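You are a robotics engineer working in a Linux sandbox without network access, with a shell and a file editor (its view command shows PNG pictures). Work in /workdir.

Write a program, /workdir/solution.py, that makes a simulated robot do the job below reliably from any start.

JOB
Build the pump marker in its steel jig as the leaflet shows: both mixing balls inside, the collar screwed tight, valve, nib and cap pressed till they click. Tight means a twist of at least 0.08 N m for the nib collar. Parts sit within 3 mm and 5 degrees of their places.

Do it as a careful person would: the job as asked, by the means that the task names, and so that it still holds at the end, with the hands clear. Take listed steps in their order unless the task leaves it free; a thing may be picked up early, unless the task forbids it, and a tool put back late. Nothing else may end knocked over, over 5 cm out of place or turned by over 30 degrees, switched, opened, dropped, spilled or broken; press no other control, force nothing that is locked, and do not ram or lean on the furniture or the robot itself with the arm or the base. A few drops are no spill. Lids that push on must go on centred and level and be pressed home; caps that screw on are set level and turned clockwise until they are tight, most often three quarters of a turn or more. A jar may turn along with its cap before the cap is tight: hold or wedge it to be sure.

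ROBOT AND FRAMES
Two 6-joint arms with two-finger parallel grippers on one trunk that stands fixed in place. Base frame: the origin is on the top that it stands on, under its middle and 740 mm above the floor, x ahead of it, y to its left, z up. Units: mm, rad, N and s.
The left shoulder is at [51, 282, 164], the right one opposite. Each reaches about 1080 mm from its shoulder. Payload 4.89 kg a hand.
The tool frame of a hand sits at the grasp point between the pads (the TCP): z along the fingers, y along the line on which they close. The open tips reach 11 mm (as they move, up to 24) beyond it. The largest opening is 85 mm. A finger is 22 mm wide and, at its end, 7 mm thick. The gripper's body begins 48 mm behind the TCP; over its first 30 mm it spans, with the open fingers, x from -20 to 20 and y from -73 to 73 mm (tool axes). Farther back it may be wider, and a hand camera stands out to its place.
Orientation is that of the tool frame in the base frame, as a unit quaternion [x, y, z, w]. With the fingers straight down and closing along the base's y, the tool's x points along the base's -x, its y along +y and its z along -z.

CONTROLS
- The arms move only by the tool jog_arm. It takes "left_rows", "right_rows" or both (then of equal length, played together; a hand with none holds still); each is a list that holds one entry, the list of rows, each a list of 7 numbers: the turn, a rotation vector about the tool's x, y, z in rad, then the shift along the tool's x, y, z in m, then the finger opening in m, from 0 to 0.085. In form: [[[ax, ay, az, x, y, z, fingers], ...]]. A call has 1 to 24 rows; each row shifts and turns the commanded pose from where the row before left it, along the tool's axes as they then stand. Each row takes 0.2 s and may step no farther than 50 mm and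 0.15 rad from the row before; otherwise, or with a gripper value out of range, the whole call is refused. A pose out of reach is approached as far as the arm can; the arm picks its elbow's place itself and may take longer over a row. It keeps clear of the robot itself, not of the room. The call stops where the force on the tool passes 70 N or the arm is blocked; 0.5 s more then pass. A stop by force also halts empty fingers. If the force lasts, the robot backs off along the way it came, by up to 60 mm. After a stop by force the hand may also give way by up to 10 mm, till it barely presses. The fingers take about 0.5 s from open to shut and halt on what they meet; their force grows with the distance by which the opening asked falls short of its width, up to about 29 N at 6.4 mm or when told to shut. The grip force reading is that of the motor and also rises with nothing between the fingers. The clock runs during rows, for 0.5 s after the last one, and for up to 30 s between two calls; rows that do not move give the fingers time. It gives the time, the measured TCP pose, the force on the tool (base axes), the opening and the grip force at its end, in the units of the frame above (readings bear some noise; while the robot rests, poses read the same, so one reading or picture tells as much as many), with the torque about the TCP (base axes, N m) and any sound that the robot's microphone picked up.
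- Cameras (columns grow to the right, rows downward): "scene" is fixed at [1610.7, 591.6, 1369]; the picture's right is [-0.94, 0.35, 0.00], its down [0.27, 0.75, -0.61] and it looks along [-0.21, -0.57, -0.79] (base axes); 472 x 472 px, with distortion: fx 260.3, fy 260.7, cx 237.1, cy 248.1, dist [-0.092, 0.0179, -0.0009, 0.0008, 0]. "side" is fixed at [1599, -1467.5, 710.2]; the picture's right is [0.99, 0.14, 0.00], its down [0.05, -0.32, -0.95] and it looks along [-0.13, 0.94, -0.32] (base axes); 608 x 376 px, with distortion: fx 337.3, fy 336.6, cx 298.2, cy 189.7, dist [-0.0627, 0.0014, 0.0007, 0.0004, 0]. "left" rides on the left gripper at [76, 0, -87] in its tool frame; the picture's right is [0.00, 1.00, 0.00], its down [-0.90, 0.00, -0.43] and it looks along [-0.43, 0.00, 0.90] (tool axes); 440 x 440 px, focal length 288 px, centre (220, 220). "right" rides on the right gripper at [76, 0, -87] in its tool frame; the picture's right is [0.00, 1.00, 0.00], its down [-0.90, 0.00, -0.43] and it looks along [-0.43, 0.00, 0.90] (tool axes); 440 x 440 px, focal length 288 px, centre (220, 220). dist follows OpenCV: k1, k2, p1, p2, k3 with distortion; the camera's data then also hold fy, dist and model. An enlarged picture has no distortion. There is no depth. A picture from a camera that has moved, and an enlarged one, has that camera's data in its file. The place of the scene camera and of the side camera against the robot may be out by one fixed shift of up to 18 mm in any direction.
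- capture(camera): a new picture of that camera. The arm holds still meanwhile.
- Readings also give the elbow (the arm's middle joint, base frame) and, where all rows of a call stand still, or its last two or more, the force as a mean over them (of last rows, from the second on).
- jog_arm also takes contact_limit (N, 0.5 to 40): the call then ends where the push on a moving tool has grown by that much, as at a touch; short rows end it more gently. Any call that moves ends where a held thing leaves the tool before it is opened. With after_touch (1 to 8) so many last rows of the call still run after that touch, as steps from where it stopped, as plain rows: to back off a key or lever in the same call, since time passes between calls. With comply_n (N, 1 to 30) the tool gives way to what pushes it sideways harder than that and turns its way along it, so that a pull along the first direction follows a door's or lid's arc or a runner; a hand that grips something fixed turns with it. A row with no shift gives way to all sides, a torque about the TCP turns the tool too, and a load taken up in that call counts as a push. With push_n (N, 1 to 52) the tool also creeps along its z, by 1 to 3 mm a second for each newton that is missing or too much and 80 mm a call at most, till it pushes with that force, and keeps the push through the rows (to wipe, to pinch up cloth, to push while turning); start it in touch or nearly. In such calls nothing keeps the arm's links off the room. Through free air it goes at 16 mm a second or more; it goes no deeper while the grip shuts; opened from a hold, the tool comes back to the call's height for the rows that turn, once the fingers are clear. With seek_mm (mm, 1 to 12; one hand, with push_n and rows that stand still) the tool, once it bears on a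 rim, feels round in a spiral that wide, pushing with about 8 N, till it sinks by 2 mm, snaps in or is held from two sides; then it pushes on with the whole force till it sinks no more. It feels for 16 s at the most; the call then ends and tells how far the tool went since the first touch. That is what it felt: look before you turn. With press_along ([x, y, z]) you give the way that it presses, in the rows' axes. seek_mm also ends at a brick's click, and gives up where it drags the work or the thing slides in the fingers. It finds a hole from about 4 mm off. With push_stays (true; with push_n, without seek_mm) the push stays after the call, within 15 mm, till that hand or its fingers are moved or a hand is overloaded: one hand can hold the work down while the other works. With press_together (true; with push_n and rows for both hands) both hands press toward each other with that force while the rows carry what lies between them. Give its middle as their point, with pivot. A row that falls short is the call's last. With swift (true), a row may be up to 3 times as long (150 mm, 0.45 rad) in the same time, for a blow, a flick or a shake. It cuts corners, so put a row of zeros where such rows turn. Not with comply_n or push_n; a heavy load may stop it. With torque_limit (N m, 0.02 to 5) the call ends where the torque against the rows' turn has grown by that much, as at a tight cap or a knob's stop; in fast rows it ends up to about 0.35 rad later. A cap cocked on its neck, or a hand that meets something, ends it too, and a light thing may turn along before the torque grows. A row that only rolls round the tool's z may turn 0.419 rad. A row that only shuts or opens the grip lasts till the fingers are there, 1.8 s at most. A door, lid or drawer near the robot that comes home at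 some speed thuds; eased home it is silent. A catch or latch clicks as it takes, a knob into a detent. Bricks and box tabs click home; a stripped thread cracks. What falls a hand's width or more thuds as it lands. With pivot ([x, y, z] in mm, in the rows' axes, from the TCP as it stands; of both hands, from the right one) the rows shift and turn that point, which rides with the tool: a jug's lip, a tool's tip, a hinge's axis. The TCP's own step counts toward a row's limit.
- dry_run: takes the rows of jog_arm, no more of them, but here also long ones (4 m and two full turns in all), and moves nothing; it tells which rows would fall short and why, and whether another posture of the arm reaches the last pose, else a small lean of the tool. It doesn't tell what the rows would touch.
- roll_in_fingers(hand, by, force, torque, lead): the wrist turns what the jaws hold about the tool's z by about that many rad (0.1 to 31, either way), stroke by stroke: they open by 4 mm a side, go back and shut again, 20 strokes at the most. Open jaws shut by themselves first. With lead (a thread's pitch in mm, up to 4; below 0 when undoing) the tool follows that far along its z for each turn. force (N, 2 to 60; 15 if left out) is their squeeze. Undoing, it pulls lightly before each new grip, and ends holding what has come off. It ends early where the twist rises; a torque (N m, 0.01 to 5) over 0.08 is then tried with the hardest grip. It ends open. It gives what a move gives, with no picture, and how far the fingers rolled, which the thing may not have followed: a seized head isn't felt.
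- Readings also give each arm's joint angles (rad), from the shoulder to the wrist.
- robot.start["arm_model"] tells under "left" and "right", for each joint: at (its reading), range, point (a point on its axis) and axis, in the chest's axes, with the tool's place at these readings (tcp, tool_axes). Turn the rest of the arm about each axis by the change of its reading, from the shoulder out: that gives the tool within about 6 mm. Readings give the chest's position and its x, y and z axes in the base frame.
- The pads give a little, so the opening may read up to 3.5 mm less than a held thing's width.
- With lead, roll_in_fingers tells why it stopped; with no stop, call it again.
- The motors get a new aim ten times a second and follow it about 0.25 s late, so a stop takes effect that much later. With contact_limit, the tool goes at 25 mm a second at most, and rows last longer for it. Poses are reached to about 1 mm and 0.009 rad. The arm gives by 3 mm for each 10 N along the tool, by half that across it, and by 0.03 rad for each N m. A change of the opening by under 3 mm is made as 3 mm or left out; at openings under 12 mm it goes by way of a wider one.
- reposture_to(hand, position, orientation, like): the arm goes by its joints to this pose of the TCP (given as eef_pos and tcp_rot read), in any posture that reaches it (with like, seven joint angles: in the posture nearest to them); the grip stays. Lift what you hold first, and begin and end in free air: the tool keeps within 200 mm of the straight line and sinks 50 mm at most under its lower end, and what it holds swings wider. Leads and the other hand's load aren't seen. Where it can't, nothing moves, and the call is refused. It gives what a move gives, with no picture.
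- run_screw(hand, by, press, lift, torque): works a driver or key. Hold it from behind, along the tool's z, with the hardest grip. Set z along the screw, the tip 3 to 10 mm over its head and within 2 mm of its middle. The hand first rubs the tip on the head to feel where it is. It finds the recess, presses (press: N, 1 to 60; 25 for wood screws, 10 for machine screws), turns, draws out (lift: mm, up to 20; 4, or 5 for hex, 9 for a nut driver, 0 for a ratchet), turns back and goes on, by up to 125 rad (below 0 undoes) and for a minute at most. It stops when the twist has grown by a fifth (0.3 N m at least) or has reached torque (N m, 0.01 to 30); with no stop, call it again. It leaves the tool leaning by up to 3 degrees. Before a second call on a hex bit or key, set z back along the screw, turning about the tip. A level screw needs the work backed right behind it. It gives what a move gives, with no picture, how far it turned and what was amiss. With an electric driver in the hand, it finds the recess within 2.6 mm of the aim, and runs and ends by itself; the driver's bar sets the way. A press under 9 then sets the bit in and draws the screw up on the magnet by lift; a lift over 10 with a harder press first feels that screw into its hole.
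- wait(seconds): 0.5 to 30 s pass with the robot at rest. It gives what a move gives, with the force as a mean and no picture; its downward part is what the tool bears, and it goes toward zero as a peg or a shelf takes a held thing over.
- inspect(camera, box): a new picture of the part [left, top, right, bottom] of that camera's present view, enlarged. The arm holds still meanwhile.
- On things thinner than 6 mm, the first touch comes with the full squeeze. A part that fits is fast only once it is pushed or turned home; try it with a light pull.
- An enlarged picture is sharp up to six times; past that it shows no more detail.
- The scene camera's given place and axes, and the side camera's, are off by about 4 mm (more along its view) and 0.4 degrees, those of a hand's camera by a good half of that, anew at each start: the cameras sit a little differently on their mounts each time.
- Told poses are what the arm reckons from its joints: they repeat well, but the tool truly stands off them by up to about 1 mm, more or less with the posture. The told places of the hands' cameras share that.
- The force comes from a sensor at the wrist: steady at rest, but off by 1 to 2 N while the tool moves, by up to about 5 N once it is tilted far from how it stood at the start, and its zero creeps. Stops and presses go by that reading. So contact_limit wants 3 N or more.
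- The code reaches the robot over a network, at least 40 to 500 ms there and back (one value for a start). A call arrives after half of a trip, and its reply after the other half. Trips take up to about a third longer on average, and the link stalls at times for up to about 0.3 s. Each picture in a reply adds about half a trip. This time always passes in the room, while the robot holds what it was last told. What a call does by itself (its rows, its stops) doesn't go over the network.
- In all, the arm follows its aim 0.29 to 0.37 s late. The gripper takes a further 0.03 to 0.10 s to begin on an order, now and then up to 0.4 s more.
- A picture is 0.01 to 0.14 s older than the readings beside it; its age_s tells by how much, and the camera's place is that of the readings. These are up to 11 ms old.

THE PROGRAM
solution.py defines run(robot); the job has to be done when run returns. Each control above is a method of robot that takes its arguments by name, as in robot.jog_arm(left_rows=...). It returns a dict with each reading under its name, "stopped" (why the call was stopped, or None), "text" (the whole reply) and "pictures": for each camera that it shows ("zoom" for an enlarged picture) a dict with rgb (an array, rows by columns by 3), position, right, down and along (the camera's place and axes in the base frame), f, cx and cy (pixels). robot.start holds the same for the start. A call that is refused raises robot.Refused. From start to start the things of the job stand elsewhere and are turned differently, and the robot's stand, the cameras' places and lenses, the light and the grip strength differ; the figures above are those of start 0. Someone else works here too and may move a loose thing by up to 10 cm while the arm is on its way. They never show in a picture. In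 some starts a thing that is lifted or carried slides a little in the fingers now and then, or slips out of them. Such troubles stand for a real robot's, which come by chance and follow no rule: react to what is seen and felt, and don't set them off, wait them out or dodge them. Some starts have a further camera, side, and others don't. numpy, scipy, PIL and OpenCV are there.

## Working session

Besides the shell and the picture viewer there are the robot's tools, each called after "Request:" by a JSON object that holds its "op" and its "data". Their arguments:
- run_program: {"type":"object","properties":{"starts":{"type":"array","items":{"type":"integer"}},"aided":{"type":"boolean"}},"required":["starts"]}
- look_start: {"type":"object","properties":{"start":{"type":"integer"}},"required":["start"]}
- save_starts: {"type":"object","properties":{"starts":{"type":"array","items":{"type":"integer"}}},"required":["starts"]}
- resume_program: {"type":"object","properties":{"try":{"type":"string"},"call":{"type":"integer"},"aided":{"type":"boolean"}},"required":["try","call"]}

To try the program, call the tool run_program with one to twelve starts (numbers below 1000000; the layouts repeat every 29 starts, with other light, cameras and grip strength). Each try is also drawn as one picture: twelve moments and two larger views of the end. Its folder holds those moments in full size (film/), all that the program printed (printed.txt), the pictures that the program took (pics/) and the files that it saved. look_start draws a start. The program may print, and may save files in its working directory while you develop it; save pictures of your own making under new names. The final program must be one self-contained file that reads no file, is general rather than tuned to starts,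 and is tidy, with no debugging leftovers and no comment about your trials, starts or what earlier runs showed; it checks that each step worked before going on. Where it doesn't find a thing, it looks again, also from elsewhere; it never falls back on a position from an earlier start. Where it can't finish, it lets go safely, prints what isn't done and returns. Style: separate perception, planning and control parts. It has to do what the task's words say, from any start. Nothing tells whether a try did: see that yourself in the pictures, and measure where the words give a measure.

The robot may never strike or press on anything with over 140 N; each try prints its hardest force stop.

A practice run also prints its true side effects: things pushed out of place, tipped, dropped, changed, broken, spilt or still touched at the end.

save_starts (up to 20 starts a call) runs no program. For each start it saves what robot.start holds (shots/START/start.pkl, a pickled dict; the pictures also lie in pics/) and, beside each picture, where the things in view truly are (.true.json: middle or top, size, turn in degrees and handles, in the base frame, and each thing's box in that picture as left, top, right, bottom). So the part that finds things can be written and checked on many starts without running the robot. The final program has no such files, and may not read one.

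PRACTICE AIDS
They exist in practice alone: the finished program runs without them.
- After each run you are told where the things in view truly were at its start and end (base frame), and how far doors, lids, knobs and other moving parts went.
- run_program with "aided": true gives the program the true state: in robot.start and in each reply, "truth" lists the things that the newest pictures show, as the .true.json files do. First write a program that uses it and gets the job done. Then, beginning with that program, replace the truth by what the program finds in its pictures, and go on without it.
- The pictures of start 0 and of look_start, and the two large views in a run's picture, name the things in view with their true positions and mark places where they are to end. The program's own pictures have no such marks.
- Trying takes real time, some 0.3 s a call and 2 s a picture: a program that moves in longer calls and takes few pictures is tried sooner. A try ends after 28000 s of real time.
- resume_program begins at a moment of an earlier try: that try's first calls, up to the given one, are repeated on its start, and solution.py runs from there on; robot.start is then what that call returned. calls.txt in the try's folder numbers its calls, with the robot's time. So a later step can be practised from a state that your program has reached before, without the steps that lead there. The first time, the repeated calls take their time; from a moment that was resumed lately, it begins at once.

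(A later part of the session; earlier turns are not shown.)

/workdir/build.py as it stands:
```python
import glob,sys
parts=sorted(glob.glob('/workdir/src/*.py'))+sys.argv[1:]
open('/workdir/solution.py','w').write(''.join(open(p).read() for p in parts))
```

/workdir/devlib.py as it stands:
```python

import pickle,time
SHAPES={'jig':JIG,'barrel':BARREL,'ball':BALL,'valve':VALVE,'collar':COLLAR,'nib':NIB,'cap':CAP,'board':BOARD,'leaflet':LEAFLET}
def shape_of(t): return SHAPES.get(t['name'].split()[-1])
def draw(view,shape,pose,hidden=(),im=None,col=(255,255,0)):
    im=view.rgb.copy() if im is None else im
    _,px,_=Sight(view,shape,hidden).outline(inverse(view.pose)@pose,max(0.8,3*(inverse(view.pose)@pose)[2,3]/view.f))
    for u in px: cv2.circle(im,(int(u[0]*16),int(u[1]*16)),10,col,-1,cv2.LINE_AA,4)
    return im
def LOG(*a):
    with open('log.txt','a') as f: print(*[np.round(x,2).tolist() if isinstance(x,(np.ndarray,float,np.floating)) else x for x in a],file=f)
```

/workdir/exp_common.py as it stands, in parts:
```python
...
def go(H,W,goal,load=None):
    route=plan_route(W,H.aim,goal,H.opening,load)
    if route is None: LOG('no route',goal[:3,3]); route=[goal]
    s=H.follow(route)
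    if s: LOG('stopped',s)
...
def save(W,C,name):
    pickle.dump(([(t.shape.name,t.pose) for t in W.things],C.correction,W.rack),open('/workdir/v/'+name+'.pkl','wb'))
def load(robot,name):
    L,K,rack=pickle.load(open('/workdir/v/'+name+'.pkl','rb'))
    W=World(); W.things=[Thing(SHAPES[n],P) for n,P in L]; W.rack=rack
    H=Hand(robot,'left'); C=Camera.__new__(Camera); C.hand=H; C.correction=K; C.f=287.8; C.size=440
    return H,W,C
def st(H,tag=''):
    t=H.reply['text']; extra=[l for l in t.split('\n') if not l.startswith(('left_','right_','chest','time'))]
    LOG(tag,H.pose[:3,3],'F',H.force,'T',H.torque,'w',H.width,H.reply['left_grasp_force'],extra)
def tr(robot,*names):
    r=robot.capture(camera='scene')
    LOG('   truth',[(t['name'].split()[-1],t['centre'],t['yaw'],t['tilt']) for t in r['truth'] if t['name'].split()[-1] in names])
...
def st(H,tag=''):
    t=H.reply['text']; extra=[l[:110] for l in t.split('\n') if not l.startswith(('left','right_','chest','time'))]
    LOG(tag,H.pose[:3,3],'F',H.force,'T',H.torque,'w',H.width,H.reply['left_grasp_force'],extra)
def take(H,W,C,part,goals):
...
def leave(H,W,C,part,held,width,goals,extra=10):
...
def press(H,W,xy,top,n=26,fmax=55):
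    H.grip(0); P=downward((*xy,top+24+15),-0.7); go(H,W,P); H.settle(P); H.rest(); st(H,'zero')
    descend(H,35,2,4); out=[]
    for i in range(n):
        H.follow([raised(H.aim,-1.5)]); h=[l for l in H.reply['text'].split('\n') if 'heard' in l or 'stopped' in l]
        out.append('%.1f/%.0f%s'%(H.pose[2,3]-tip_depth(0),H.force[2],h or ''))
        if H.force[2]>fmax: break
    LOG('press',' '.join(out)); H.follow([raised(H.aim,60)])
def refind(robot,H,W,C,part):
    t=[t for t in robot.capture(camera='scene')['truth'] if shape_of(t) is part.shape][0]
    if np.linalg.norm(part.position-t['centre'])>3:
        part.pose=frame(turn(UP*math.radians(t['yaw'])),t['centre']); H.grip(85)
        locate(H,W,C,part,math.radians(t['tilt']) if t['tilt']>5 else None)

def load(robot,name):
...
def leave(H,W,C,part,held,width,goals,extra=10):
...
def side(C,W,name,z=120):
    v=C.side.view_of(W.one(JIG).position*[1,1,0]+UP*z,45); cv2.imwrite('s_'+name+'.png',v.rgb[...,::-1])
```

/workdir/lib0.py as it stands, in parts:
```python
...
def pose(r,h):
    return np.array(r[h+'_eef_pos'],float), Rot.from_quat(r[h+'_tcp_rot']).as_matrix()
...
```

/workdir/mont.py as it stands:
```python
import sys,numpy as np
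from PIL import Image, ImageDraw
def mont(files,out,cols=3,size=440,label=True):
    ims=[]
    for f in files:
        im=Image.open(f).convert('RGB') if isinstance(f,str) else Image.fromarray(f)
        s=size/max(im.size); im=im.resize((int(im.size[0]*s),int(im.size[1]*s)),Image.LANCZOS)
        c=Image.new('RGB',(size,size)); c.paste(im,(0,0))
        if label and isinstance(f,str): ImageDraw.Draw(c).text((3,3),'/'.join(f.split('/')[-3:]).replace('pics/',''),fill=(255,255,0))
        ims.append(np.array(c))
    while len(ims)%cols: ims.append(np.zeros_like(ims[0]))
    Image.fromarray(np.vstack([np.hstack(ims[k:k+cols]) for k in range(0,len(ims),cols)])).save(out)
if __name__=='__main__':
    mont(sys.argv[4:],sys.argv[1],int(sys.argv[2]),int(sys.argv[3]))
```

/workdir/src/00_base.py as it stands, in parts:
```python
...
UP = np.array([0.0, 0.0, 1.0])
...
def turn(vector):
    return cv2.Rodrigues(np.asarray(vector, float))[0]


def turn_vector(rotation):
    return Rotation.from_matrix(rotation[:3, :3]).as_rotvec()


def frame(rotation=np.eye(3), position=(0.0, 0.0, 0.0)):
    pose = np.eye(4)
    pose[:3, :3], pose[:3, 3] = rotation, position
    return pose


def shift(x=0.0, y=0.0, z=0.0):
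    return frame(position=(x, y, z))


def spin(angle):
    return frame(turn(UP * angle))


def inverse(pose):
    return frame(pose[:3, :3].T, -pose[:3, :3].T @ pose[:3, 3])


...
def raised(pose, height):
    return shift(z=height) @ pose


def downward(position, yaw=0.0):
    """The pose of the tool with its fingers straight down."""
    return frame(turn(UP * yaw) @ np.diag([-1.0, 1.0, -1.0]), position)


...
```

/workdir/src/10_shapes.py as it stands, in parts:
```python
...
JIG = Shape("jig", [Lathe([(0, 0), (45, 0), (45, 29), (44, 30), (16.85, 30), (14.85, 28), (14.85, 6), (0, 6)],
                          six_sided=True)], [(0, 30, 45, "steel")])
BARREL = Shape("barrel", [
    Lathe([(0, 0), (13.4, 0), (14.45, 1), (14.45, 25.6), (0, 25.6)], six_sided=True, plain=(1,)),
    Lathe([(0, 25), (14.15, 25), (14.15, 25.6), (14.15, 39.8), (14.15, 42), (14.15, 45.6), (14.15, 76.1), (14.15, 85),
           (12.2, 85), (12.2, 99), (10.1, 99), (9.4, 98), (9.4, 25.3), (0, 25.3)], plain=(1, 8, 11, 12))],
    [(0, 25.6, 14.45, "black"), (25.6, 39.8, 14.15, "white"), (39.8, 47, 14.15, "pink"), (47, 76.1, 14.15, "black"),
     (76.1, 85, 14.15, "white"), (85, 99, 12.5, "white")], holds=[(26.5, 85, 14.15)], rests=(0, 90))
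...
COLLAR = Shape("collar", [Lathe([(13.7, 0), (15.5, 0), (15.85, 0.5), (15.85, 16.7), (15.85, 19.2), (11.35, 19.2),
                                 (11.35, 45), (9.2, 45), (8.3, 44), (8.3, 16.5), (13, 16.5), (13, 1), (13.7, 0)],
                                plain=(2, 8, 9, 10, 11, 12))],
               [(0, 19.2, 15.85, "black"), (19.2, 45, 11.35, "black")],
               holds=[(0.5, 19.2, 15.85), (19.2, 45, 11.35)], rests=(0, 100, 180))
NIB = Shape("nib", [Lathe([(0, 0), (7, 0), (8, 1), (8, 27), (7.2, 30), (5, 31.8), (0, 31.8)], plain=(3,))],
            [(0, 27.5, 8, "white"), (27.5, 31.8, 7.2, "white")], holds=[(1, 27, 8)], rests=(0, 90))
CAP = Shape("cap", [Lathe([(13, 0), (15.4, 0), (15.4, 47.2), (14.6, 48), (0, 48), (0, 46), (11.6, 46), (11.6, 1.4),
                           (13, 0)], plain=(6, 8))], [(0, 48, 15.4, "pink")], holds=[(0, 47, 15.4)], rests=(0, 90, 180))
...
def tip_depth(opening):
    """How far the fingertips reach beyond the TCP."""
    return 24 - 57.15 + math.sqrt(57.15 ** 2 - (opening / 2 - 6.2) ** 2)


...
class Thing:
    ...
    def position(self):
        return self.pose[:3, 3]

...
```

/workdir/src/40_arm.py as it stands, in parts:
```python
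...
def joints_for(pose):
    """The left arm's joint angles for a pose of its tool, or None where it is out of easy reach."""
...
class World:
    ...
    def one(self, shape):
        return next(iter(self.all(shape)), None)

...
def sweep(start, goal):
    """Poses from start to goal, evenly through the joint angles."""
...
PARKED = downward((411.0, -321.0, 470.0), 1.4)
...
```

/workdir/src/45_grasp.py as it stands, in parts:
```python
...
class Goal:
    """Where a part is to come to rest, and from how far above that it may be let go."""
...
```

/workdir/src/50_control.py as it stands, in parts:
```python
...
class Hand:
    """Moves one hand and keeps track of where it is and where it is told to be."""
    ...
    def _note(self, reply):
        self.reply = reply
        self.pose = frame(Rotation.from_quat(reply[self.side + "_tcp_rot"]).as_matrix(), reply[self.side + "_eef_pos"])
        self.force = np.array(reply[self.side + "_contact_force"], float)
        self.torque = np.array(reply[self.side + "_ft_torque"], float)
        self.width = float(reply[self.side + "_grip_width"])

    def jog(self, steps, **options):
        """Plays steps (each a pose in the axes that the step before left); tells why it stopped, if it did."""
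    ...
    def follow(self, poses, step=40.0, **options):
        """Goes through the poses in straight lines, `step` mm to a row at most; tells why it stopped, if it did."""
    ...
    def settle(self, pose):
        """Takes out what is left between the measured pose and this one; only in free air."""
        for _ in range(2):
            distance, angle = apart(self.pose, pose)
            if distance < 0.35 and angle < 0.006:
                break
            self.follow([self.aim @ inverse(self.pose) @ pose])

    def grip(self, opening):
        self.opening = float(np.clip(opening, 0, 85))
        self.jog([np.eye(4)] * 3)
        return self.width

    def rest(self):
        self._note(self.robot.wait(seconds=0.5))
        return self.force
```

Request:
{"op": "resume_program", "data": {"try": "016_start0", "call": 57, "aided": true}}

```text
start 0: the program ran to its end; ended at 256 s after 126 calls; force stops 0; side effects: none; picture: runs/020_start0/film.png
truly, at the start (base frame, mm): steel marker jig middle [483.0, -121.0, 15.0], turned -45.0 degrees; marker barrel middle [493.0, 222.0, 58.0], turned 8.0 degrees; mixing ball middle [407.0, 201.0, 14.0], turned -125.0 degrees; mixing ball middle [487.0, 60.0, 14.0], turned -26.0 degrees; pump valve middle [465.0, 108.0, 19.0], turned 4.0 degrees; nib collar middle [388.0, 111.0, 23.0], turned -36.0 degrees; felt nib middle [513.0, 145.0, 16.0], turned 20.0 degrees; pump marker cap middle [400.0, 14.0, 16.0], turned -35.0 degrees; marker parts board middle [456.0, 140.0, 8.0], turned 89.0 degrees
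truly, at the end (base frame, mm): steel marker jig middle [483.0, -121.0, 15.0], turned -44.0 degrees; marker barrel middle [483.0, -121.0, 56.0], turned -45.0 degrees; mixing ball middle [487.0, 60.0, 14.0], turned -26.0 degrees; pump valve middle [483.0, -121.0, 104.0], turned -13.0 degrees; nib collar middle [483.0, -121.0, 120.0], turned 146.0 degrees; felt nib middle [512.0, 145.0, 16.0], turned 20.0 degrees; pump marker cap middle [400.0, 14.0, 16.0], turned -35.0 degrees; pump marker leaflet middle [200.0, -62.0, 133.0], turned 97.0 degrees; marker parts board middle [456.0, 140.0, 8.0], turned 89.0 degrees
```

```bash
cd /workdir && D=$(ls -d runs/*|tail -1); echo $D; cat $D/log.txt; tail -1 $D/calls.txt | cut -c1-200; python3 mont.py v/a.png 4 330 $D/[hs]_*.png
```

```text
runs/020_start0
side cal [-4.17, 0.88, 3.61] [0.6]
barrel pre-look [0.09, -0.19] 0.59
at [492.9, 222.0, 92.3] F [-0.3, 0.8, 0.1] T [-0.1, -0.04, 0.0] w 46.5 0.0 []
gripped [492.9, 222.0, 92.7] F [0.4, 1.2, 0.0] T [-0.15, 0.05, 0.01] w 26.8 29.1 []
lifted [493.3, 222.1, 152.4] F [-1.0, 0.1, -1.2] T [0.0, -0.15, -0.01] w 26.8 28.3 []
 fit [-0.62, 0.03, 0.03] 0.21 stack [-0.03, -0.06, -0.97] foot-axis [-0.42, 0.48] tilt [0.05, -0.09] [0.62, 0.63, 0.48, 0.54]
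 fit [0.13, -0.01, -0.16] 0.06 stack [-0.04, -0.14, -0.61] foot-axis [-0.06, -0.28] tilt [-0.19, 0.58] [0.62, 0.66, 0.52, 0.54]
 fit [-0.05, 0.02, 0.05] 0.03 stack [-0.05, -0.06, -0.74] foot-axis [-0.55, 0.64] tilt [0.11, -0.1] [0.6, 0.64, 0.52, 0.55]
down [482.4, -120.4, 90.5] F [-0.4, 1.3, 0.0] T [-0.17, -0.03, 0.01] w 26.8 28.1 ['stopped in row 23 (left hand): the force on the tool changed by as much as was asked; the commanded pose now l']
barrel foot 6.45
released [482.4, -120.4, 90.4] F [-0.7, 1.0, -0.4] T [-0.14, -0.09, 0.01] w 46.5 0.2 []
   truth [('barrel', [483.0, -121.0, 56.0], -44.0, 0)]
valve pre-look [-0.05, -0.15] 0.66
at [463.8, 107.3, 47.5] F [-0.7, 0.7, 0.4] T [-0.1, -0.1, -0.01] w 33.2 0.1 []
gripped [463.8, 107.3, 47.7] F [-0.9, 0.8, -0.2] T [-0.13, -0.12, 0.0] w 14.8 29.7 []
lifted [463.5, 107.5, 108.2] F [-0.4, 0.0, -1.2] T [0.0, -0.04, -0.01] w 14.8 29.1 []
 fit [-0.49, 0.08, -0.44] 0.97 stack [-0.28, 0.45, 0.55] foot-axis [0.84, 0.21] tilt [-0.68, -0.98] [0.59, 0.65, 0.44, 0.49]
 fit [0.22, 0.01, -0.37] 0.18 stack [-0.25, 0.42, 0.79] foot-axis [-0.47, -0.11] tilt [0.04, -0.17] [0.63, 0.66, 0.48, 0.46]
 fit [-0.0, -0.01, -0.01] 0.01 stack [-0.38, 0.55, 0.98] foot-axis [-0.23, 0.47] tilt [0.22, 0.31] [0.63, 0.62, 0.49, 0.47]
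down [482.1, -119.5, 141.3] F [-0.5, 0.5, -0.2] T [-0.08, -0.1, 0.03] w 14.8 28.8 ['stopped in row 9 (left hand): the force on the tool changed by as much as was asked; the commanded pose now li']
valve foot 101.39
released [482.1, -119.5, 141.3] F [-0.6, 0.5, -0.5] T [-0.08, -0.09, 0.02] w 32.8 0.1 []
   truth [('valve', [483.0, -121.0, 113.0], -13.0, 1)]
zero [481.8, -120.6, 161.5] F [-0.6, 0.0, -0.7] T [-0.01, -0.08, 0.01] w 0.0 23.2 []
down [481.9, -120.5, 147.3] F [-0.9, 0.3, -0.6] T [-0.04, -0.12, -0.01] w 0.0 23.9 ['stopped in row 10 (left hand): the force on the tool changed by as much as was asked; the commanded pose now l']
press 123.4/2 123.4/4 121.4/5 121.2/6 120.5/8 120.0/11 119.8/12 119.2/14 119.0/16 115.0/12['heard: snap'] 115.0/15 115.0/18 114.8/19 114.8/23 114.6/25 114.5/29 114.5/31 114.4/35 114.4/38 114.4/39 114.4/44 114.4/46 114.3/51 114.4/53 114.4/56
   truth [('jig', [483.0, -121.0, 15.0], -44.0, 0), ('barrel', [483.0, -121.0, 56.0], -45.0, 0), ('valve', [483.0, -121.0, 104.0], -13.0, 0)]
collar pre-look [1.14, -0.21] 0.49
at [388.8, 110.6, 35.5] F [0.5, 0.7, -2.3] T [-0.05, 0.33, 0.03] w 50.5 0.0 []
gripped [388.3, 110.8, 35.6] F [-0.1, -0.5, -2.5] T [0.03, 0.31, -0.08] w 31.5 28.3 []
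lifted [388.0, 111.0, 95.9] F [0.2, 1.1, -2.5] T [-0.11, 0.31, 0.09] w 31.5 28.7 []
 fit [-0.66, 0.15, 1.82] 1.18 stack [0.74, -0.57, -0.59] foot-axis [0.6, -1.45] tilt [-0.38, 1.08] [0.41, 0.55, 0.43, 0.49, 0.38, 0.61]
 fit [-0.2, 0.14, 0.18] 0.24 stack [0.81, -0.9, -0.59] foot-axis [-0.56, 0.12] tilt [0.19, 0.08] [0.5, 0.53, 0.38, 0.45, 0.34, 0.73]
 fit [0.17, -0.03, -0.18] 0.09 stack [0.58, -0.79, -0.61] foot-axis [-0.08, 0.6] tilt [0.13, 0.2] [0.46, 0.53, 0.4, 0.44, 0.34, 0.73]
down [473.3, -111.6, 118.7] F [0.4, -0.9, 0.8] T [0.06, 0.06, 0.08] w 31.5 28.4 ['stopped in row 19 (left hand): the force on the tool changed by as much as was asked; the commanded pose now l']
collar foot 97.56
released [473.3, -111.6, 118.7] F [0.3, -0.6, 0.3] T [0.06, 0.08, 0.07] w 49.5 0.0 []
   truth [('collar', [483.0, -121.0, 120.0], 146.0, 0)]
183 256.3 s inspect
```

View /workdir/v/a.png

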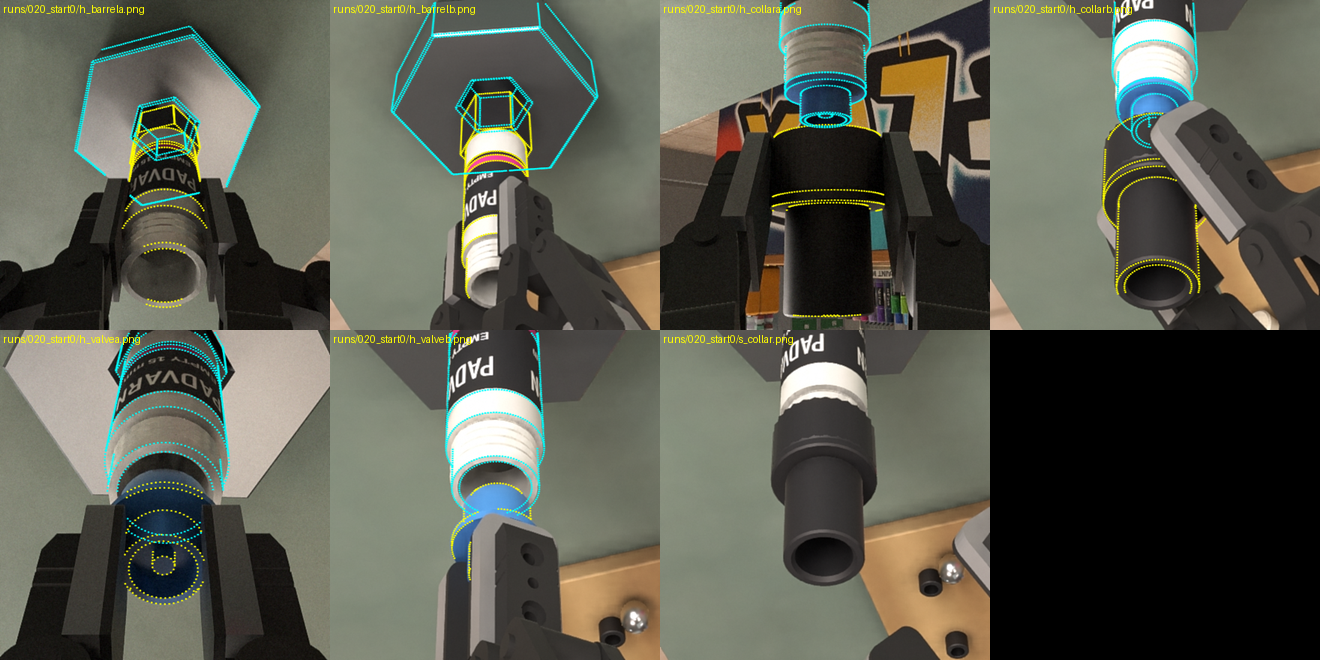

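```bash
cd /workdir
cat > exp4.py <<'E'
exec(open('/workdir/exp_common.py').read())
def full(H,tag):
    st(H,tag); LOG([l for l in H.reply['text'].split('\n') if not l.startswith(('right_','chest','time','left_'))],{k:v for k,v in H.reply.items() if not k.startswith(('left_','right_','chest','text'))})
def run(robot):
    H,W,C=load(robot,'w3'); jig=W.one(JIG); part=W.one(COLLAR)
    def seat(shape,foot): return jig.pose@shift(z=-15+foot+shape.length/2)
    part.pose=seat(COLLAR,97.5)
    H.grip(40); P=downward((*jig.position[:2],97.5+24+tip_depth(22.7)),-0.7)
    go(H,W,raised(P,50)); H.settle(raised(P,50)); H.follow([P],step=10,contact_limit=5); H.settle(P); st(H,'at')
    for k in range(3):
        H._note(robot.roll_in_fingers(hand='left',by=6.0,force=15,torque=0.12,lead=3.0)); H.aim=H.pose; full(H,'rolled'); tr(robot,'collar','barrel','jig')
        if H.reply['stopped']: break
    side(C,W,'collar')
    H.opening=40; H.follow([raised(H.aim,50)]); save(W,C,'w4')
E
python3 build.py exp4.py
```

```text
(no output)
```

Request:
{"op": "resume_program", "data": {"try": "020_start0", "call": 183, "aided": true}}

```text
start 0: the program ran to its end; ended at 339 s after 17 calls; force stops 0; side effects: none; picture: runs/021_start0/film.png
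truly, at the start (base frame, mm): steel marker jig middle [483.0, -121.0, 15.0], turned -45.0 degrees; marker barrel middle [493.0, 222.0, 58.0], turned 8.0 degrees; mixing ball middle [407.0, 201.0, 14.0], turned -125.0 degrees; mixing ball middle [487.0, 60.0, 14.0], turned -26.0 degrees; pump valve middle [465.0, 108.0, 19.0], turned 4.0 degrees; nib collar middle [388.0, 111.0, 23.0], turned -36.0 degrees; felt nib middle [513.0, 145.0, 16.0], turned 20.0 degrees; pump marker cap middle [400.0, 14.0, 16.0], turned -35.0 degrees; marker parts board middle [456.0, 140.0, 8.0], turned 89.0 degrees
truly, at the end (base frame, mm): steel marker jig middle [483.0, -121.0, 15.0], turned -45.0 degrees; marker barrel middle [483.0, -121.0, 56.0], turned -43.0 degrees; mixing ball middle [407.0, 201.0, 14.0], turned -125.0 degrees; mixing ball middle [487.0, 60.0, 14.0], turned -26.0 degrees; pump valve middle [483.0, -121.0, 104.0], turned -12.0 degrees; nib collar middle [483.0, -121.0, 114.0], turned 148.0 degrees; felt nib middle [512.0, 145.0, 16.0], turned 20.0 degrees; pump marker cap middle [400.0, 14.0, 16.0], turned -35.0 degrees; pump marker leaflet middle [200.0, -62.0, 133.0], turned 97.0 degrees; marker parts board middle [456.0, 140.0, 8.0], turned 89.0 degrees
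```

```bash
cd /workdir && D=$(ls -d runs/*|tail -1); echo $D; cat $D/log.txt; tail -12 $D/calls.txt | cut -c1-200
```

```text
runs/021_start0
side cal [-3.82, 0.65, 1.19] [0.47, 0.41, 0.04, 0.44]
at [481.4, -120.3, 146.0] F [0.4, 0.8, 0.1] T [-0.09, 0.05, -0.01] w 40.8 0.1 []
rolled [482.2, -121.6, 143.5] F [-0.5, 0.8, -0.8] T [-0.1, -0.07, -0.01] w 34.8 0.1 ['fingers rolled: 6.004', 'strokes: 4']
['fingers rolled: 6.004', 'strokes: 4'] {'stopped': None, 'time': 296.9, 'fingers rolled': 6.004, 'strokes': 4, 'truth': [{'name': 'steel marker jig', 'centre': [483.0, -121.0, 15.0], 'size': [90.0, 104.0, 30.0], 'yaw': -45.0, 'tilt': 0, 'foot_top_z': [0.0, 30.0]}, {'name': 'marker barrel', 'centre': [483.0, -121.0, 56.0], 'size': [29.0, 33.0, 99.0], 'yaw': -47.0, 'tilt': 0, 'foot_top_z': [6.0, 105.0]}, {'name': 'mixing ball', 'centre': [487.0, 60.0, 14.0], 'size': [12.0, 12.0, 12.0], 'yaw': -26.0, 'tilt': 0, 'foot_top_z': [8.0, 20.0]}, {'name': 'pump valve', 'centre': [483.0, -121.0, 104.0], 'size': [24.0, 24.0, 22.0], 'yaw': -16.0, 'tilt': 0, 'foot_top_z': [93.0, 116.0]}, {'name': 'nib collar', 'centre': [483.0, -121.0, 117.0], 'size': [32.0, 32.0, 45.0], 'yaw': 163.0, 'tilt': 0, 'foot_top_z': [95.0, 140.0]}, {'name': 'felt nib', 'centre': [512.0, 145.0, 16.0], 'size': [16.0, 16.0, 32.0], 'yaw': 20.0, 'tilt': 90, 'foot_top_z': [7.0, 25.0]}, {'name': 'pump marker cap', 'centre': [400.0, 14.0, 16.0], 'size': [31.0, 31.0, 48.0], 'yaw': -35.0, 'tilt': 90, 'foot_top_z': [-6.0, 37.0]}, {'name': 'pump marker leaflet', 'centre': [200.0, -62.0, 133.0], 'size': [420.0, 193.0, 265.0], 'yaw': 97.0, 'tilt': 0, 'foot_top_z': [0.0, 265.0]}, {'name': 'marker parts board', 'centre': [456.0, 140.0, 8.0], 'size': [200.0, 150.0, 15.0], 'yaw': 89.0, 'tilt': 0, 'foot_top_z': [0.0, 15.0]}], 'pictures':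 {}}
   truth [('jig', [483.0, -121.0, 15.0], -45.0, 0), ('barrel', [483.0, -121.0, 56.0], -47.0, 0), ('collar', [483.0, -121.0, 117.0], 163.0, 0)]
rolled [482.8, -120.3, 140.9] F [-1.5, 0.3, -1.6] T [-0.04, -0.22, 0.0] w 34.8 0.1 ['fingers rolled: 6.004', 'strokes: 3']
['fingers rolled: 6.004', 'strokes: 3'] {'stopped': None, 'time': 316.5, 'fingers rolled': 6.004, 'strokes': 3, 'truth': [{'name': 'steel marker jig', 'centre': [483.0, -121.0, 15.0], 'size': [90.0, 104.0, 30.0], 'yaw': -45.0, 'tilt': 0, 'foot_top_z': [0.0, 30.0]}, {'name': 'marker barrel', 'centre': [483.0, -121.0, 56.0], 'size': [29.0, 33.0, 99.0], 'yaw': -47.0, 'tilt': 0, 'foot_top_z': [6.0, 105.0]}, {'name': 'mixing ball', 'centre': [487.0, 60.0, 14.0], 'size': [12.0, 12.0, 12.0], 'yaw': -26.0, 'tilt': 0, 'foot_top_z': [8.0, 20.0]}, {'name': 'pump valve', 'centre': [483.0, -121.0, 104.0], 'size': [24.0, 24.0, 22.0], 'yaw': -16.0, 'tilt': 0, 'foot_top_z': [93.0, 116.0]}, {'name': 'nib collar', 'centre': [483.0, -121.0, 114.0], 'size': [32.0, 32.0, 45.0], 'yaw': -179.0, 'tilt': 0, 'foot_top_z': [92.0, 137.0]}, {'name': 'felt nib', 'centre': [512.0, 145.0, 16.0], 'size': [16.0, 16.0, 32.0], 'yaw': 20.0, 'tilt': 90, 'foot_top_z': [7.0, 25.0]}, {'name': 'pump marker cap', 'centre': [400.0, 14.0, 16.0], 'size': [31.0, 31.0, 48.0], 'yaw': -35.0, 'tilt': 90, 'foot_top_z': [-6.0, 37.0]}, {'name': 'pump marker leaflet', 'centre': [200.0, -62.0, 133.0], 'size': [420.0, 193.0, 265.0], 'yaw': 97.0, 'tilt': 0, 'foot_top_z': [0.0, 265.0]}, {'name': 'marker parts board', 'centre': [456.0, 140.0, 8.0], 'size': [200.0, 150.0, 15.0], 'yaw': 89.0, 'tilt': 0, 'foot_top_z': [0.0, 15.0]}], 'pictures': {}}
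   truth [('jig', [483.0, -121.0, 15.0], -45.0, 0), ('barrel', [483.0, -121.0, 56.0], -47.0, 0), ('collar', [483.0, -121.0, 114.0], -179.0, 0)]
rolled [482.8, -120.4, 140.5] F [-1.6, -0.2, -0.7] T [0.02, -0.23, -0.01] w 34.5 0.0 ['fingers rolled: 0.349', 'strokes: 2', 'stopped: the twist at the wrist rose to the torque asked for']
['fingers rolled: 0.349', 'strokes: 2', 'stopped: the twist at the wrist rose to the torque asked for'] {'stopped': 'the twist at the wrist rose to the torque asked for', 'time': 336.8, 'fingers rolled': 0.349, 'strokes': 2, 'truth': [{'name': 'steel marker jig', 'centre': [483.0, -121.0, 15.0], 'size': [90.0, 104.0, 30.0], 'yaw': -45.0, 'tilt': 0, 'foot_top_z': [0.0, 30.0]}, {'name': 'marker barrel', 'centre': [483.0, -121.0, 56.0], 'size': [29.0, 33.0, 99.0], 'yaw': -43.0, 'tilt': 0, 'foot_top_z': [6.0, 105.0]}, {'name': 'mixing ball', 'centre': [487.0, 60.0, 14.0], 'size': [12.0, 12.0, 12.0], 'yaw': -26.0, 'tilt': 0, 'foot_top_z': [8.0, 20.0]}, {'name': 'pump valve', 'centre': [483.0, -121.0, 104.0], 'size': [24.0, 24.0, 22.0], 'yaw': -12.0, 'tilt': 0, 'foot_top_z': [93.0, 116.0]}, {'name': 'nib collar', 'centre': [483.0, -121.0, 114.0], 'size': [32.0, 32.0, 45.0], 'yaw': 148.0, 'tilt': 0, 'foot_top_z': [92.0, 137.0]}, {'name': 'felt nib', 'centre': [512.0, 145.0, 16.0], 'size': [16.0, 16.0, 32.0], 'yaw': 20.0, 'tilt': 90, 'foot_top_z': [7.0, 25.0]}, {'name': 'pump marker cap', 'centre': [400.0, 14.0, 16.0], 'size': [31.0, 31.0, 48.0], 'yaw': -35.0, 'tilt': 90, 'foot_top_z': [-6.0, 37.0]}, {'name': 'pump marker leaflet', 'centre': [200.0, -62.0, 133.0], 'size': [420.0, 193.0, 265.0], 'yaw': 97.0, 'tilt': 0, 'foot_top_z': [0.0, 265.0]}, {'name': 'marker parts board', 'centre': [456.0, 140.0, 8.0], 'size': [200.0, 150.0, 15.0], 'yaw': 89.0, 'tilt':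 0, 'foot_top_z': [0.0, 15.0]}], 'pictures': {}}
   truth [('jig', [483.0, -121.0, 15.0], -45.0, 0), ('barrel', [483.0, -121.0, 56.0], -43.0, 0), ('collar', [483.0, -121.0, 114.0], 148.0, 0)]
189 265.2 s jog_arm
190 268.0 s jog_arm
191 268.9 s jog_arm
192 269.9 s jog_arm
193 296.9 s roll_in_fingers
194 297.1 s capture
195 316.5 s roll_in_fingers
196 316.7 s capture
197 336.8 s roll_in_fingers
198 336.9 s capture
199 337.2 s inspect
200 338.4 s jog_arm
```

```bash
cd /workdir
cat > exp5.py <<'E'
exec(open('/workdir/exp_common.py').read())
def run(robot):
    H=Hand(robot,'left'); H.rest(); st(H,'free'); H.grip(0); H.rest(); st(H,'grip'); out=[]
    P0=H.pose
    for i in range(24):
        H.follow([H.aim@spin(0.03 if i<16 else 0.1)]); a=[l for l in H.reply['text'].split('\n') if 'heard' in l or 'stopped' in l]; H.rest()
        y=[t['yaw'] for t in H.reply['truth'] if shape_of(t) in (JIG,BARREL,COLLAR)]
        LOG(round(math.degrees(turn_vector(inverse(P0)@H.pose)[2]),1),H.torque[2],y,a)
    H.grip(40)
E
python3 build.py exp5.py
```

```text
(no output)
```

Request:
{"op": "resume_program", "data": {"try": "021_start0", "call": 199, "aided": true}}

```text
start 0: the program ran to its end; ended at 394 s after 52 calls; force stops 0; side effects: none; picture: runs/022_start0/film.png
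truly, at the start (base frame, mm): steel marker jig middle [483.0, -121.0, 15.0], turned -45.0 degrees; marker barrel middle [493.0, 222.0, 58.0], turned 8.0 degrees; mixing ball middle [407.0, 201.0, 14.0], turned -125.0 degrees; mixing ball middle [487.0, 60.0, 14.0], turned -26.0 degrees; pump valve middle [465.0, 108.0, 19.0], turned 4.0 degrees; nib collar middle [388.0, 111.0, 23.0], turned -36.0 degrees; felt nib middle [513.0, 145.0, 16.0], turned 20.0 degrees; pump marker cap middle [400.0, 14.0, 16.0], turned -35.0 degrees; marker parts board middle [456.0, 140.0, 8.0], turned 89.0 degrees
truly, at the end (base frame, mm): steel marker jig middle [483.0, -120.0, 15.0], turned -57.0 degrees; marker barrel middle [483.0, -120.0, 56.0], turned -60.0 degrees; mixing ball middle [407.0, 201.0, 14.0], turned -125.0 degrees; mixing ball middle [487.0, 60.0, 14.0], turned -26.0 degrees; nib collar middle [483.0, -120.0, 114.0], turned 130.0 degrees; felt nib middle [512.0, 145.0, 16.0], turned 20.0 degrees; pump marker cap middle [400.0, 14.0, 16.0], turned -35.0 degrees; pump marker leaflet middle [200.0, -62.0, 133.0], turned 97.0 degrees; marker parts board middle [456.0, 140.0, 8.0], turned 89.0 degrees
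```

```bash
cd /workdir && D=$(ls -d runs/*|tail -1); echo $D; cat $D/log.txt
```

```text
runs/022_start0
free [482.9, -120.7, 140.3] F [-1.3, -0.1, -0.6] T [0.01, -0.18, -0.01] w 34.5 0.1 []
grip [482.9, -120.7, 140.5] F [-1.8, 0.3, -0.4] T [-0.03, -0.27, -0.01] w 22.8 29.6 []
1.7 -0.01 [-45.0, -45.0, 147.0] []
3.4 -0.01 [-45.0, -47.0, 145.0] []
5.0 0.09 [-45.0, -47.0, 144.0] []
6.7 0.12 [-45.0, -47.0, 143.0] []
8.1 0.25 [-45.0, -48.0, 142.0] []
9.8 0.3 [-45.0, -48.0, 142.0] []
11.5 0.36 [-45.0, -48.0, 142.0] []
13.1 0.42 [-45.0, -48.0, 142.0] []
14.9 0.39 [-45.0, -49.0, 141.0] []
16.3 0.42 [-46.0, -50.0, 140.0] []
18.2 0.41 [-48.0, -51.0, 139.0] []
20.0 0.44 [-49.0, -52.0, 138.0] []
21.8 0.42 [-50.0, -54.0, 136.0] []
23.3 0.45 [-52.0, -55.0, 135.0] []
25.3 0.4 [-53.0, -57.0, 133.0] []
27.1 0.33 [-54.0, -57.0, 133.0] []
32.7 0.28 [-54.0, -57.0, 133.0] []
38.7 0.2 [-54.0, -57.0, 133.0] []
44.4 0.12 [-54.0, -57.0, 133.0] []
49.8 0.21 [-54.0, -57.0, 133.0] []
55.6 0.35 [-55.0, -58.0, 132.0] []
61.4 0.32 [-57.0, -60.0, 130.0] []
67.1 0.26 [-57.0, -60.0, 130.0] []
73.0 0.2 [-57.0, -60.0, 130.0] []
```

```bash
cd /workdir
cat > exp6.py <<'E'
exec(open('/workdir/exp_common.py').read())
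def run(robot):
    H,W,C=load(robot,'w4'); jig=W.one(JIG)
    def seat(shape,foot): return jig.pose@shift(z=-15+foot+shape.length/2)
    W.one(COLLAR).pose=seat(COLLAR,91.5)
    for part,foot,early,extra,top in zip([W.one(NIB),W.one(CAP)],(130,122),(3,5),(10,14),(164,172)):
        goals=[Goal(seat(part.shape,foot),early)]
        for k in range(2):
            refind(robot,H,W,C,part)
            held,w=take(H,W,C,part,goals)
            if H.width>5: break
            W.things.append(part)
        leave(H,W,C,part,held,w,goals,extra); tr(robot,part.shape.name); side(C,W,part.shape.name+'0',140)
        press(H,W,jig.position[:2],top,n=40); tr(robot,part.shape.name,'barrel','jig'); side(C,W,part.shape.name+'1',140)
        part.pose=seat(part.shape,115)
E
python3 build.py exp6.py
```

```text
(no output)
```

Request:
{"op": "resume_program", "data": {"try": "021_start0", "call": 200, "aided": true}}

```text
start 0: the program crashed; ended at 340 s after 3 calls; force stops 0; side effects: none; picture: runs/023_start0/film.png
truly, at the start (base frame, mm): steel marker jig middle [483.0, -121.0, 15.0], turned -45.0 degrees; marker barrel middle [493.0, 222.0, 58.0], turned 8.0 degrees; mixing ball middle [407.0, 201.0, 14.0], turned -125.0 degrees; mixing ball middle [487.0, 60.0, 14.0], turned -26.0 degrees; pump valve middle [465.0, 108.0, 19.0], turned 4.0 degrees; nib collar middle [388.0, 111.0, 23.0], turned -36.0 degrees; felt nib middle [513.0, 145.0, 16.0], turned 20.0 degrees; pump marker cap middle [400.0, 14.0, 16.0], turned -35.0 degrees; marker parts board middle [456.0, 140.0, 8.0], turned 89.0 degrees
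truly, at the end (base frame, mm): steel marker jig middle [483.0, -121.0, 15.0], turned -45.0 degrees; marker barrel middle [483.0, -121.0, 56.0], turned -43.0 degrees; mixing ball middle [407.0, 201.0, 14.0], turned -125.0 degrees; mixing ball middle [487.0, 60.0, 14.0], turned -26.0 degrees; nib collar middle [483.0, -121.0, 114.0], turned 148.0 degrees; felt nib middle [512.0, 145.0, 16.0], turned 20.0 degrees; pump marker cap middle [400.0, 14.0, 16.0], turned -35.0 degrees; pump marker leaflet middle [200.0, -62.0, 133.0], turned 97.0 degrees; marker parts board middle [456.0, 140.0, 8.0], turned 89.0 degrees
Traceback (most recent call last):
  File "solution.py", line 981, in run
    refind(robot,H,W,C,part)
    ~~~~~~^^^^^^^^^^^^^^^^^^
  File "<string>", line 122, in refind
IndexError: list index out of range
```

```bash
cd /workdir && D=$(ls -d runs/*|tail -1); echo $D; cat $D/log.txt; python3 mont.py v/a.png 4 330 $D/[hs]_*.png
```

```text
runs/023_start0
side cal [-3.97, 0.99, 3.16] [0.53, 0.47, 0.22, 0.11]Traceback (most recent call last):
  File "/workdir/mont.py", line 14, in <module>
    mont(sys.argv[4:],sys.argv[1],int(sys.argv[2]),int(sys.argv[3]))
    ~~~~^^^^^^^^^^^^^^^^^^^^^^^^^^^^^^^^^^^^^^^^^^^^^^^^^^^^^^^^^^^^
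  File "/workdir/mont.py", line 6, in mont
    im=Image.open(f).convert('RGB') if isinstance(f,str) else Image.fromarray(f)
       ~~~~~~~~~~^^^
    fp = builtins.open(filename, "rb")
FileNotFoundError: [Errno 2] No such file or directory: 'runs/023_start0/[hs]_*.png'
```

View /workdir/v/a.png

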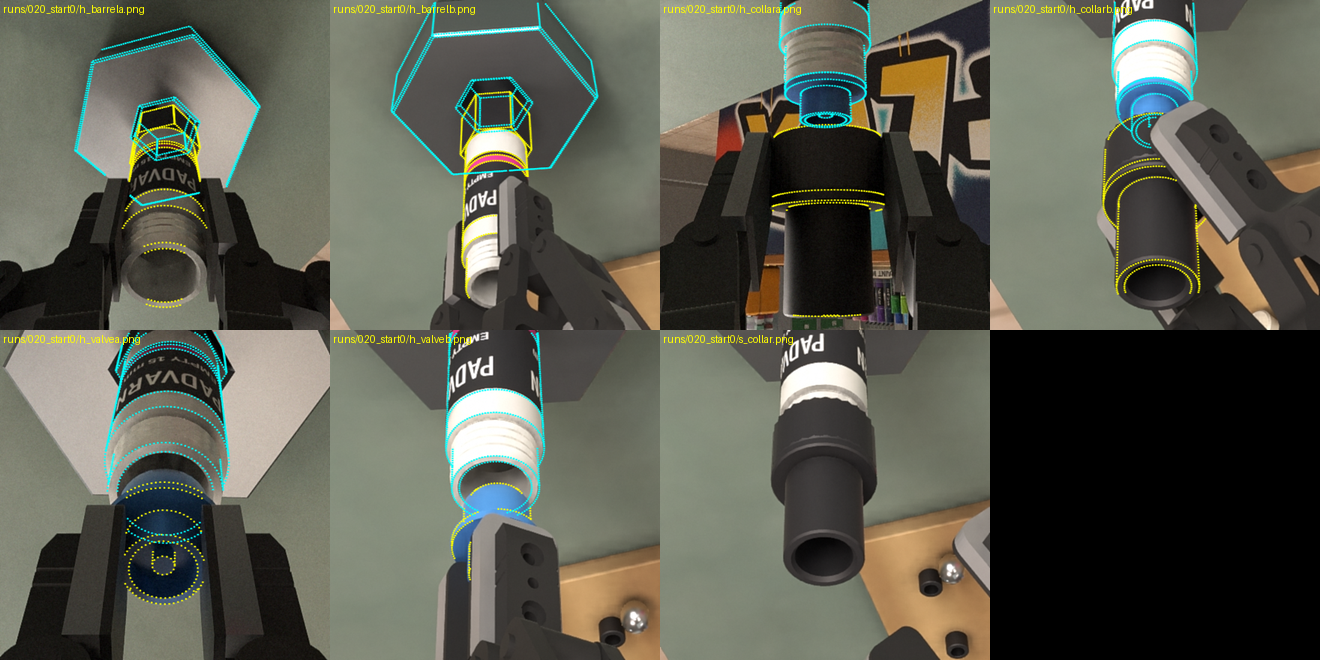

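```bash
cd /workdir && python3 - <<'E'
p='exp_common.py'; s=open(p).read()
s=s.replace("if shape_of(t) is part.shape][0]\n    if np","if shape_of(t) is part.shape]\n    if not t: return\n    t=t[0]\n    if np")
open(p,'w').write(s)
E
python3 build.py exp6.py
```

```text
(no output)
```

Request:
{"op": "resume_program", "data": {"try": "021_start0", "call": 200, "aided": true}}

```text
start 0: the program ran to its end; ended at 510 s after 128 calls; force stops 0; side effects: none; picture: runs/024_start0/film.png
truly, at the start (base frame, mm): steel marker jig middle [483.0, -121.0, 15.0], turned -45.0 degrees; marker barrel middle [493.0, 222.0, 58.0], turned 8.0 degrees; mixing ball middle [407.0, 201.0, 14.0], turned -125.0 degrees; mixing ball middle [487.0, 60.0, 14.0], turned -26.0 degrees; pump valve middle [465.0, 108.0, 19.0], turned 4.0 degrees; nib collar middle [388.0, 111.0, 23.0], turned -36.0 degrees; felt nib middle [513.0, 145.0, 16.0], turned 20.0 degrees; pump marker cap middle [400.0, 14.0, 16.0], turned -35.0 degrees; marker parts board middle [456.0, 140.0, 8.0], turned 89.0 degrees
truly, at the end (base frame, mm): steel marker jig middle [483.0, -121.0, 15.0], turned -45.0 degrees; marker barrel middle [483.0, -121.0, 56.0], turned -45.0 degrees; mixing ball middle [407.0, 201.0, 14.0], turned -126.0 degrees; mixing ball middle [487.0, 60.0, 14.0], turned -26.0 degrees; nib collar middle [483.0, -121.0, 114.0], turned 147.0 degrees; pump marker cap middle [483.0, -121.0, 135.0], turned 174.0 degrees; pump marker leaflet middle [200.0, -62.0, 133.0], turned 97.0 degrees; marker parts board middle [455.0, 141.0, 8.0], turned 88.0 degrees
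```

```bash
cd /workdir && D=$(ls -d runs/*|tail -1); echo $D; cat $D/log.txt; python3 mont.py v/a.png 4 300 $D/[hs]_*.png
```

```text
runs/024_start0
side cal [-3.97, 0.99, 3.16] [0.53, 0.47, 0.22, 0.11]
nib pre-look [-0.05, -0.04] 0.55
at [508.1, 155.0, 35.6] F [-0.1, 0.0, -0.4] T [0.0, -0.02, 0.02] w 33.5 0.0 []
gripped [508.2, 155.0, 35.7] F [-0.1, -0.3, -0.8] T [0.03, -0.04, 0.02] w 13.5 29.0 []
lifted [507.7, 155.2, 96.0] F [-1.0, -1.1, -0.7] T [0.13, -0.14, 0.04] w 13.5 28.9 []
 fit [-0.08, 0.26, -0.94] 3.64 stack [1.88, 0.4, 0.74] foot-axis [-1.09, 1.15] tilt [-2.52, -3.02] [0.35, 0.68, 0.0, 0.0, 0.0, 0.0, 0.0, 0.52]
 fit [-0.51, 0.05, 1.11] 2.12 stack [-0.15, 0.39, 0.61] foot-axis [-0.41, 0.11] tilt [2.18, -0.3] [0.3, 0.44, 0.0, 0.0, 0.0, 0.0, 0.0, 0.55]
 fit [0.65, 0.72, -0.46] 2.83 stack [-0.03, 0.35, 1.22] foot-axis [-1.46, 1.62] tilt [2.58, -1.23] [0.33, 0.47, 0.0, 0.0, 0.0, 0.0, 0.0, 0.55]
down [499.1, -109.8, 152.8] F [0.9, -0.1, -0.4] T [-0.05, 0.22, -0.1] w 13.5 28.7 ['stopped in row 13 (left hand): the force on the tool changed by as much as was asked; the commanded pose now l']
nib foot 126.65
released [499.1, -109.8, 152.8] F [0.5, -0.1, -1.4] T [-0.06, 0.23, -0.07] w 33.5 0.0 []
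   truth [('nib', [483.0, -121.0, 138.0], 43.0, 0)]
zero [482.4, -120.5, 202.9] F [-0.3, 0.4, -0.8] T [-0.05, -0.04, 0.0] w 0.0 22.8 []
down [482.5, -120.3, 177.4] F [-1.3, -0.4, 0.2] T [0.07, -0.17, 0.01] w 0.0 23.5 ['stopped in row 16 (left hand): the force on the tool changed by as much as was asked; the commanded pose now l']
press 153.5/4 153.5/6 153.2/8 152.9/12 152.9/14 152.1/17['heard: snap'] 152.1/19 151.9/22 152.0/26 152.1/28 152.0/29 151.9/31 151.9/36 151.9/38 152.0/43 152.0/44 152.0/48 151.9/50 152.0/54 152.0/56
   truth [('jig', [483.0, -121.0, 15.0], -45.0, 0), ('barrel', [483.0, -121.0, 56.0], -45.0, 0), ('nib', [483.0, -121.0, 137.0], 43.0, 0)]
cap pre-look [-0.37, -0.46] 0.67
at [402.6, 21.0, 30.1] F [0.4, -1.0, -1.0] T [0.09, 0.12, -0.06] w 42.8 0.0 []
gripped [402.8, 20.8, 30.2] F [-0.5, -1.4, 2.2] T [0.18, 0.02, -0.04] w 30.8 28.4 []
lifted [402.9, 20.7, 89.8] F [-0.3, -1.0, -1.8] T [0.07, 0.06, -0.03] w 30.8 28.6 []
 fit [0.36, -0.15, -0.87] 0.49 stack [-0.79, 0.15, -0.16] foot-axis [-0.51, 0.93] tilt [0.01, -0.51] [0.6, 0.88, 0.5, 0.36, 0.0, 0.0, 0.39, 0.54, 0.0, 0.11]
 fit [0.03, 0.02, 0.03] 0.08 stack [-0.79, 0.41, -0.31] foot-axis [-1.94, -0.01] tilt [0.16, 0.07] [0.64, 0.83, 0.47, 0.0, 0.0, 0.0, 0.44, 0.52, 0.0, 0.27]
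 fit [0.01, -0.01, -0.02] 0.0 stack [-0.63, 0.35, -0.45] foot-axis [-1.39, 1.17] tilt [-0.0, -0.42] [0.65, 0.83, 0.48, 0.0, 0.0, 0.0, 0.39, 0.52, 0.0, 0.23]
down [473.3, -107.7, 168.1] F [0.8, -2.0, 2.0] T [0.2, 0.13, 0.1] w 30.8 28.1 ['stopped in row 14 (left hand): the force on the tool changed by as much as was asked; the commanded pose now l']
cap foot 137.15
released [473.3, -107.7, 168.1] F [0.8, -2.0, 1.0] T [0.24, 0.16, 0.1] w 48.8 0.0 []
   truth [('cap', [483.0, -121.0, 136.0], 174.0, 0)]
zero [482.6, -120.7, 210.8] F [-0.3, -0.1, -0.6] T [0.02, -0.04, -0.01] w 0.0 23.5 []
down [483.0, -120.1, 183.1] F [-0.3, 0.3, 0.0] T [-0.02, -0.03, 0.01] w 0.0 19.1 ['stopped in row 17 (left hand): the force on the tool changed by as much as was asked; the commanded pose now l']
press 159.3/2 159.1/6 159.0/8 159.1/12 159.0/13 158.9/16 158.8/20 158.4/21 157.6/23['heard: snap'] 157.6/26 157.5/30 157.5/32 157.4/34 157.4/38 157.4/40 157.3/44 157.3/46 157.3/50 157.2/52 157.2/56
   truth [('jig', [483.0, -121.0, 15.0], -45.0, 0), ('barrel', [483.0, -121.0, 56.0], -45.0, 0), ('cap', [483.0, -121.0, 135.0], 174.0, 0)]
```

View /workdir/v/a.png

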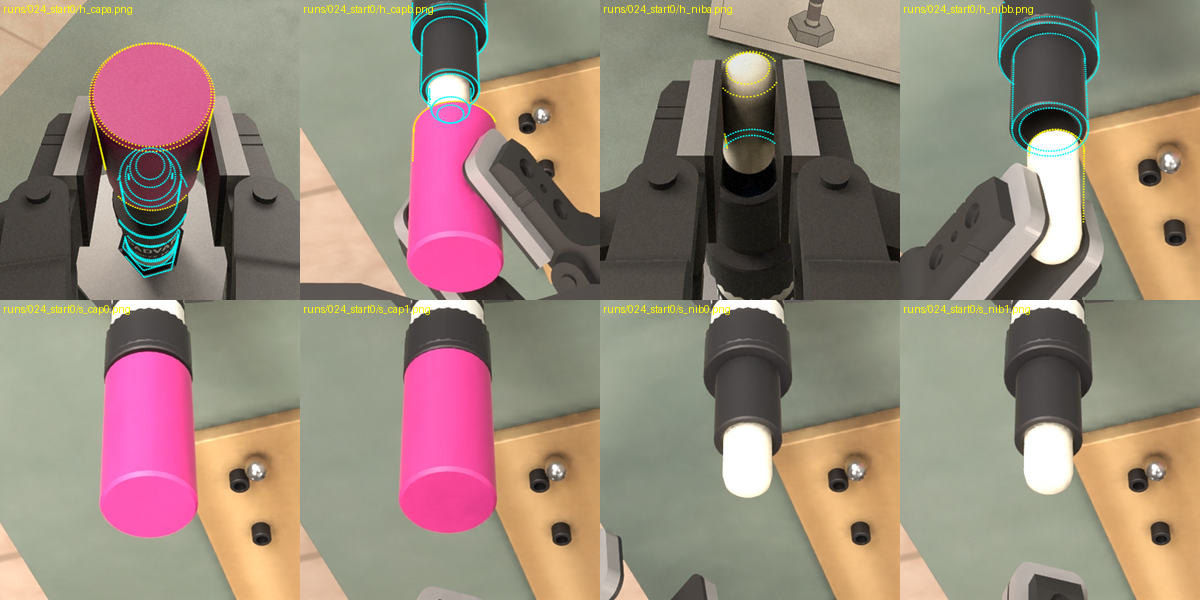

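```bash
cd /workdir
cat > exp7.py <<'E'
exec(open('/workdir/exp_common.py').read())
def run(robot):
    H=Hand(robot,'left'); R=Hand(robot,'right'); R.follow([PARKED])
    P=frame(turn(UP*-0.95)@turn([0,-1.05,0])@np.diag([-1,1,-1.]),(473,-108,190))@spin(math.pi)
    H.follow(sweep(H.aim,P)); LOG(joints_for(P))
    for d in [(0,0,0)]*2+[(.5,0,0)]*6+[(-.5,0,0)]*6+[(0,.5,0)]*6+[(0,-.5,0)]*6+[(0,0,-4)]*4:
        H.jog([inverse(H.aim)@shift(*d)@H.aim])
        LOG(H.aim[:3,3]-P[:3,3],H.pose[:3,3]-H.aim[:3,3],np.round(turn_vector(H.pose@inverse(H.aim))*1000).tolist(),np.round((np.delete(H.reply['left_joint angles'],2)-joints_for(H.aim))*1000,1).tolist())
E
python3 build.py exp7.py
```

```text
(no output)
```

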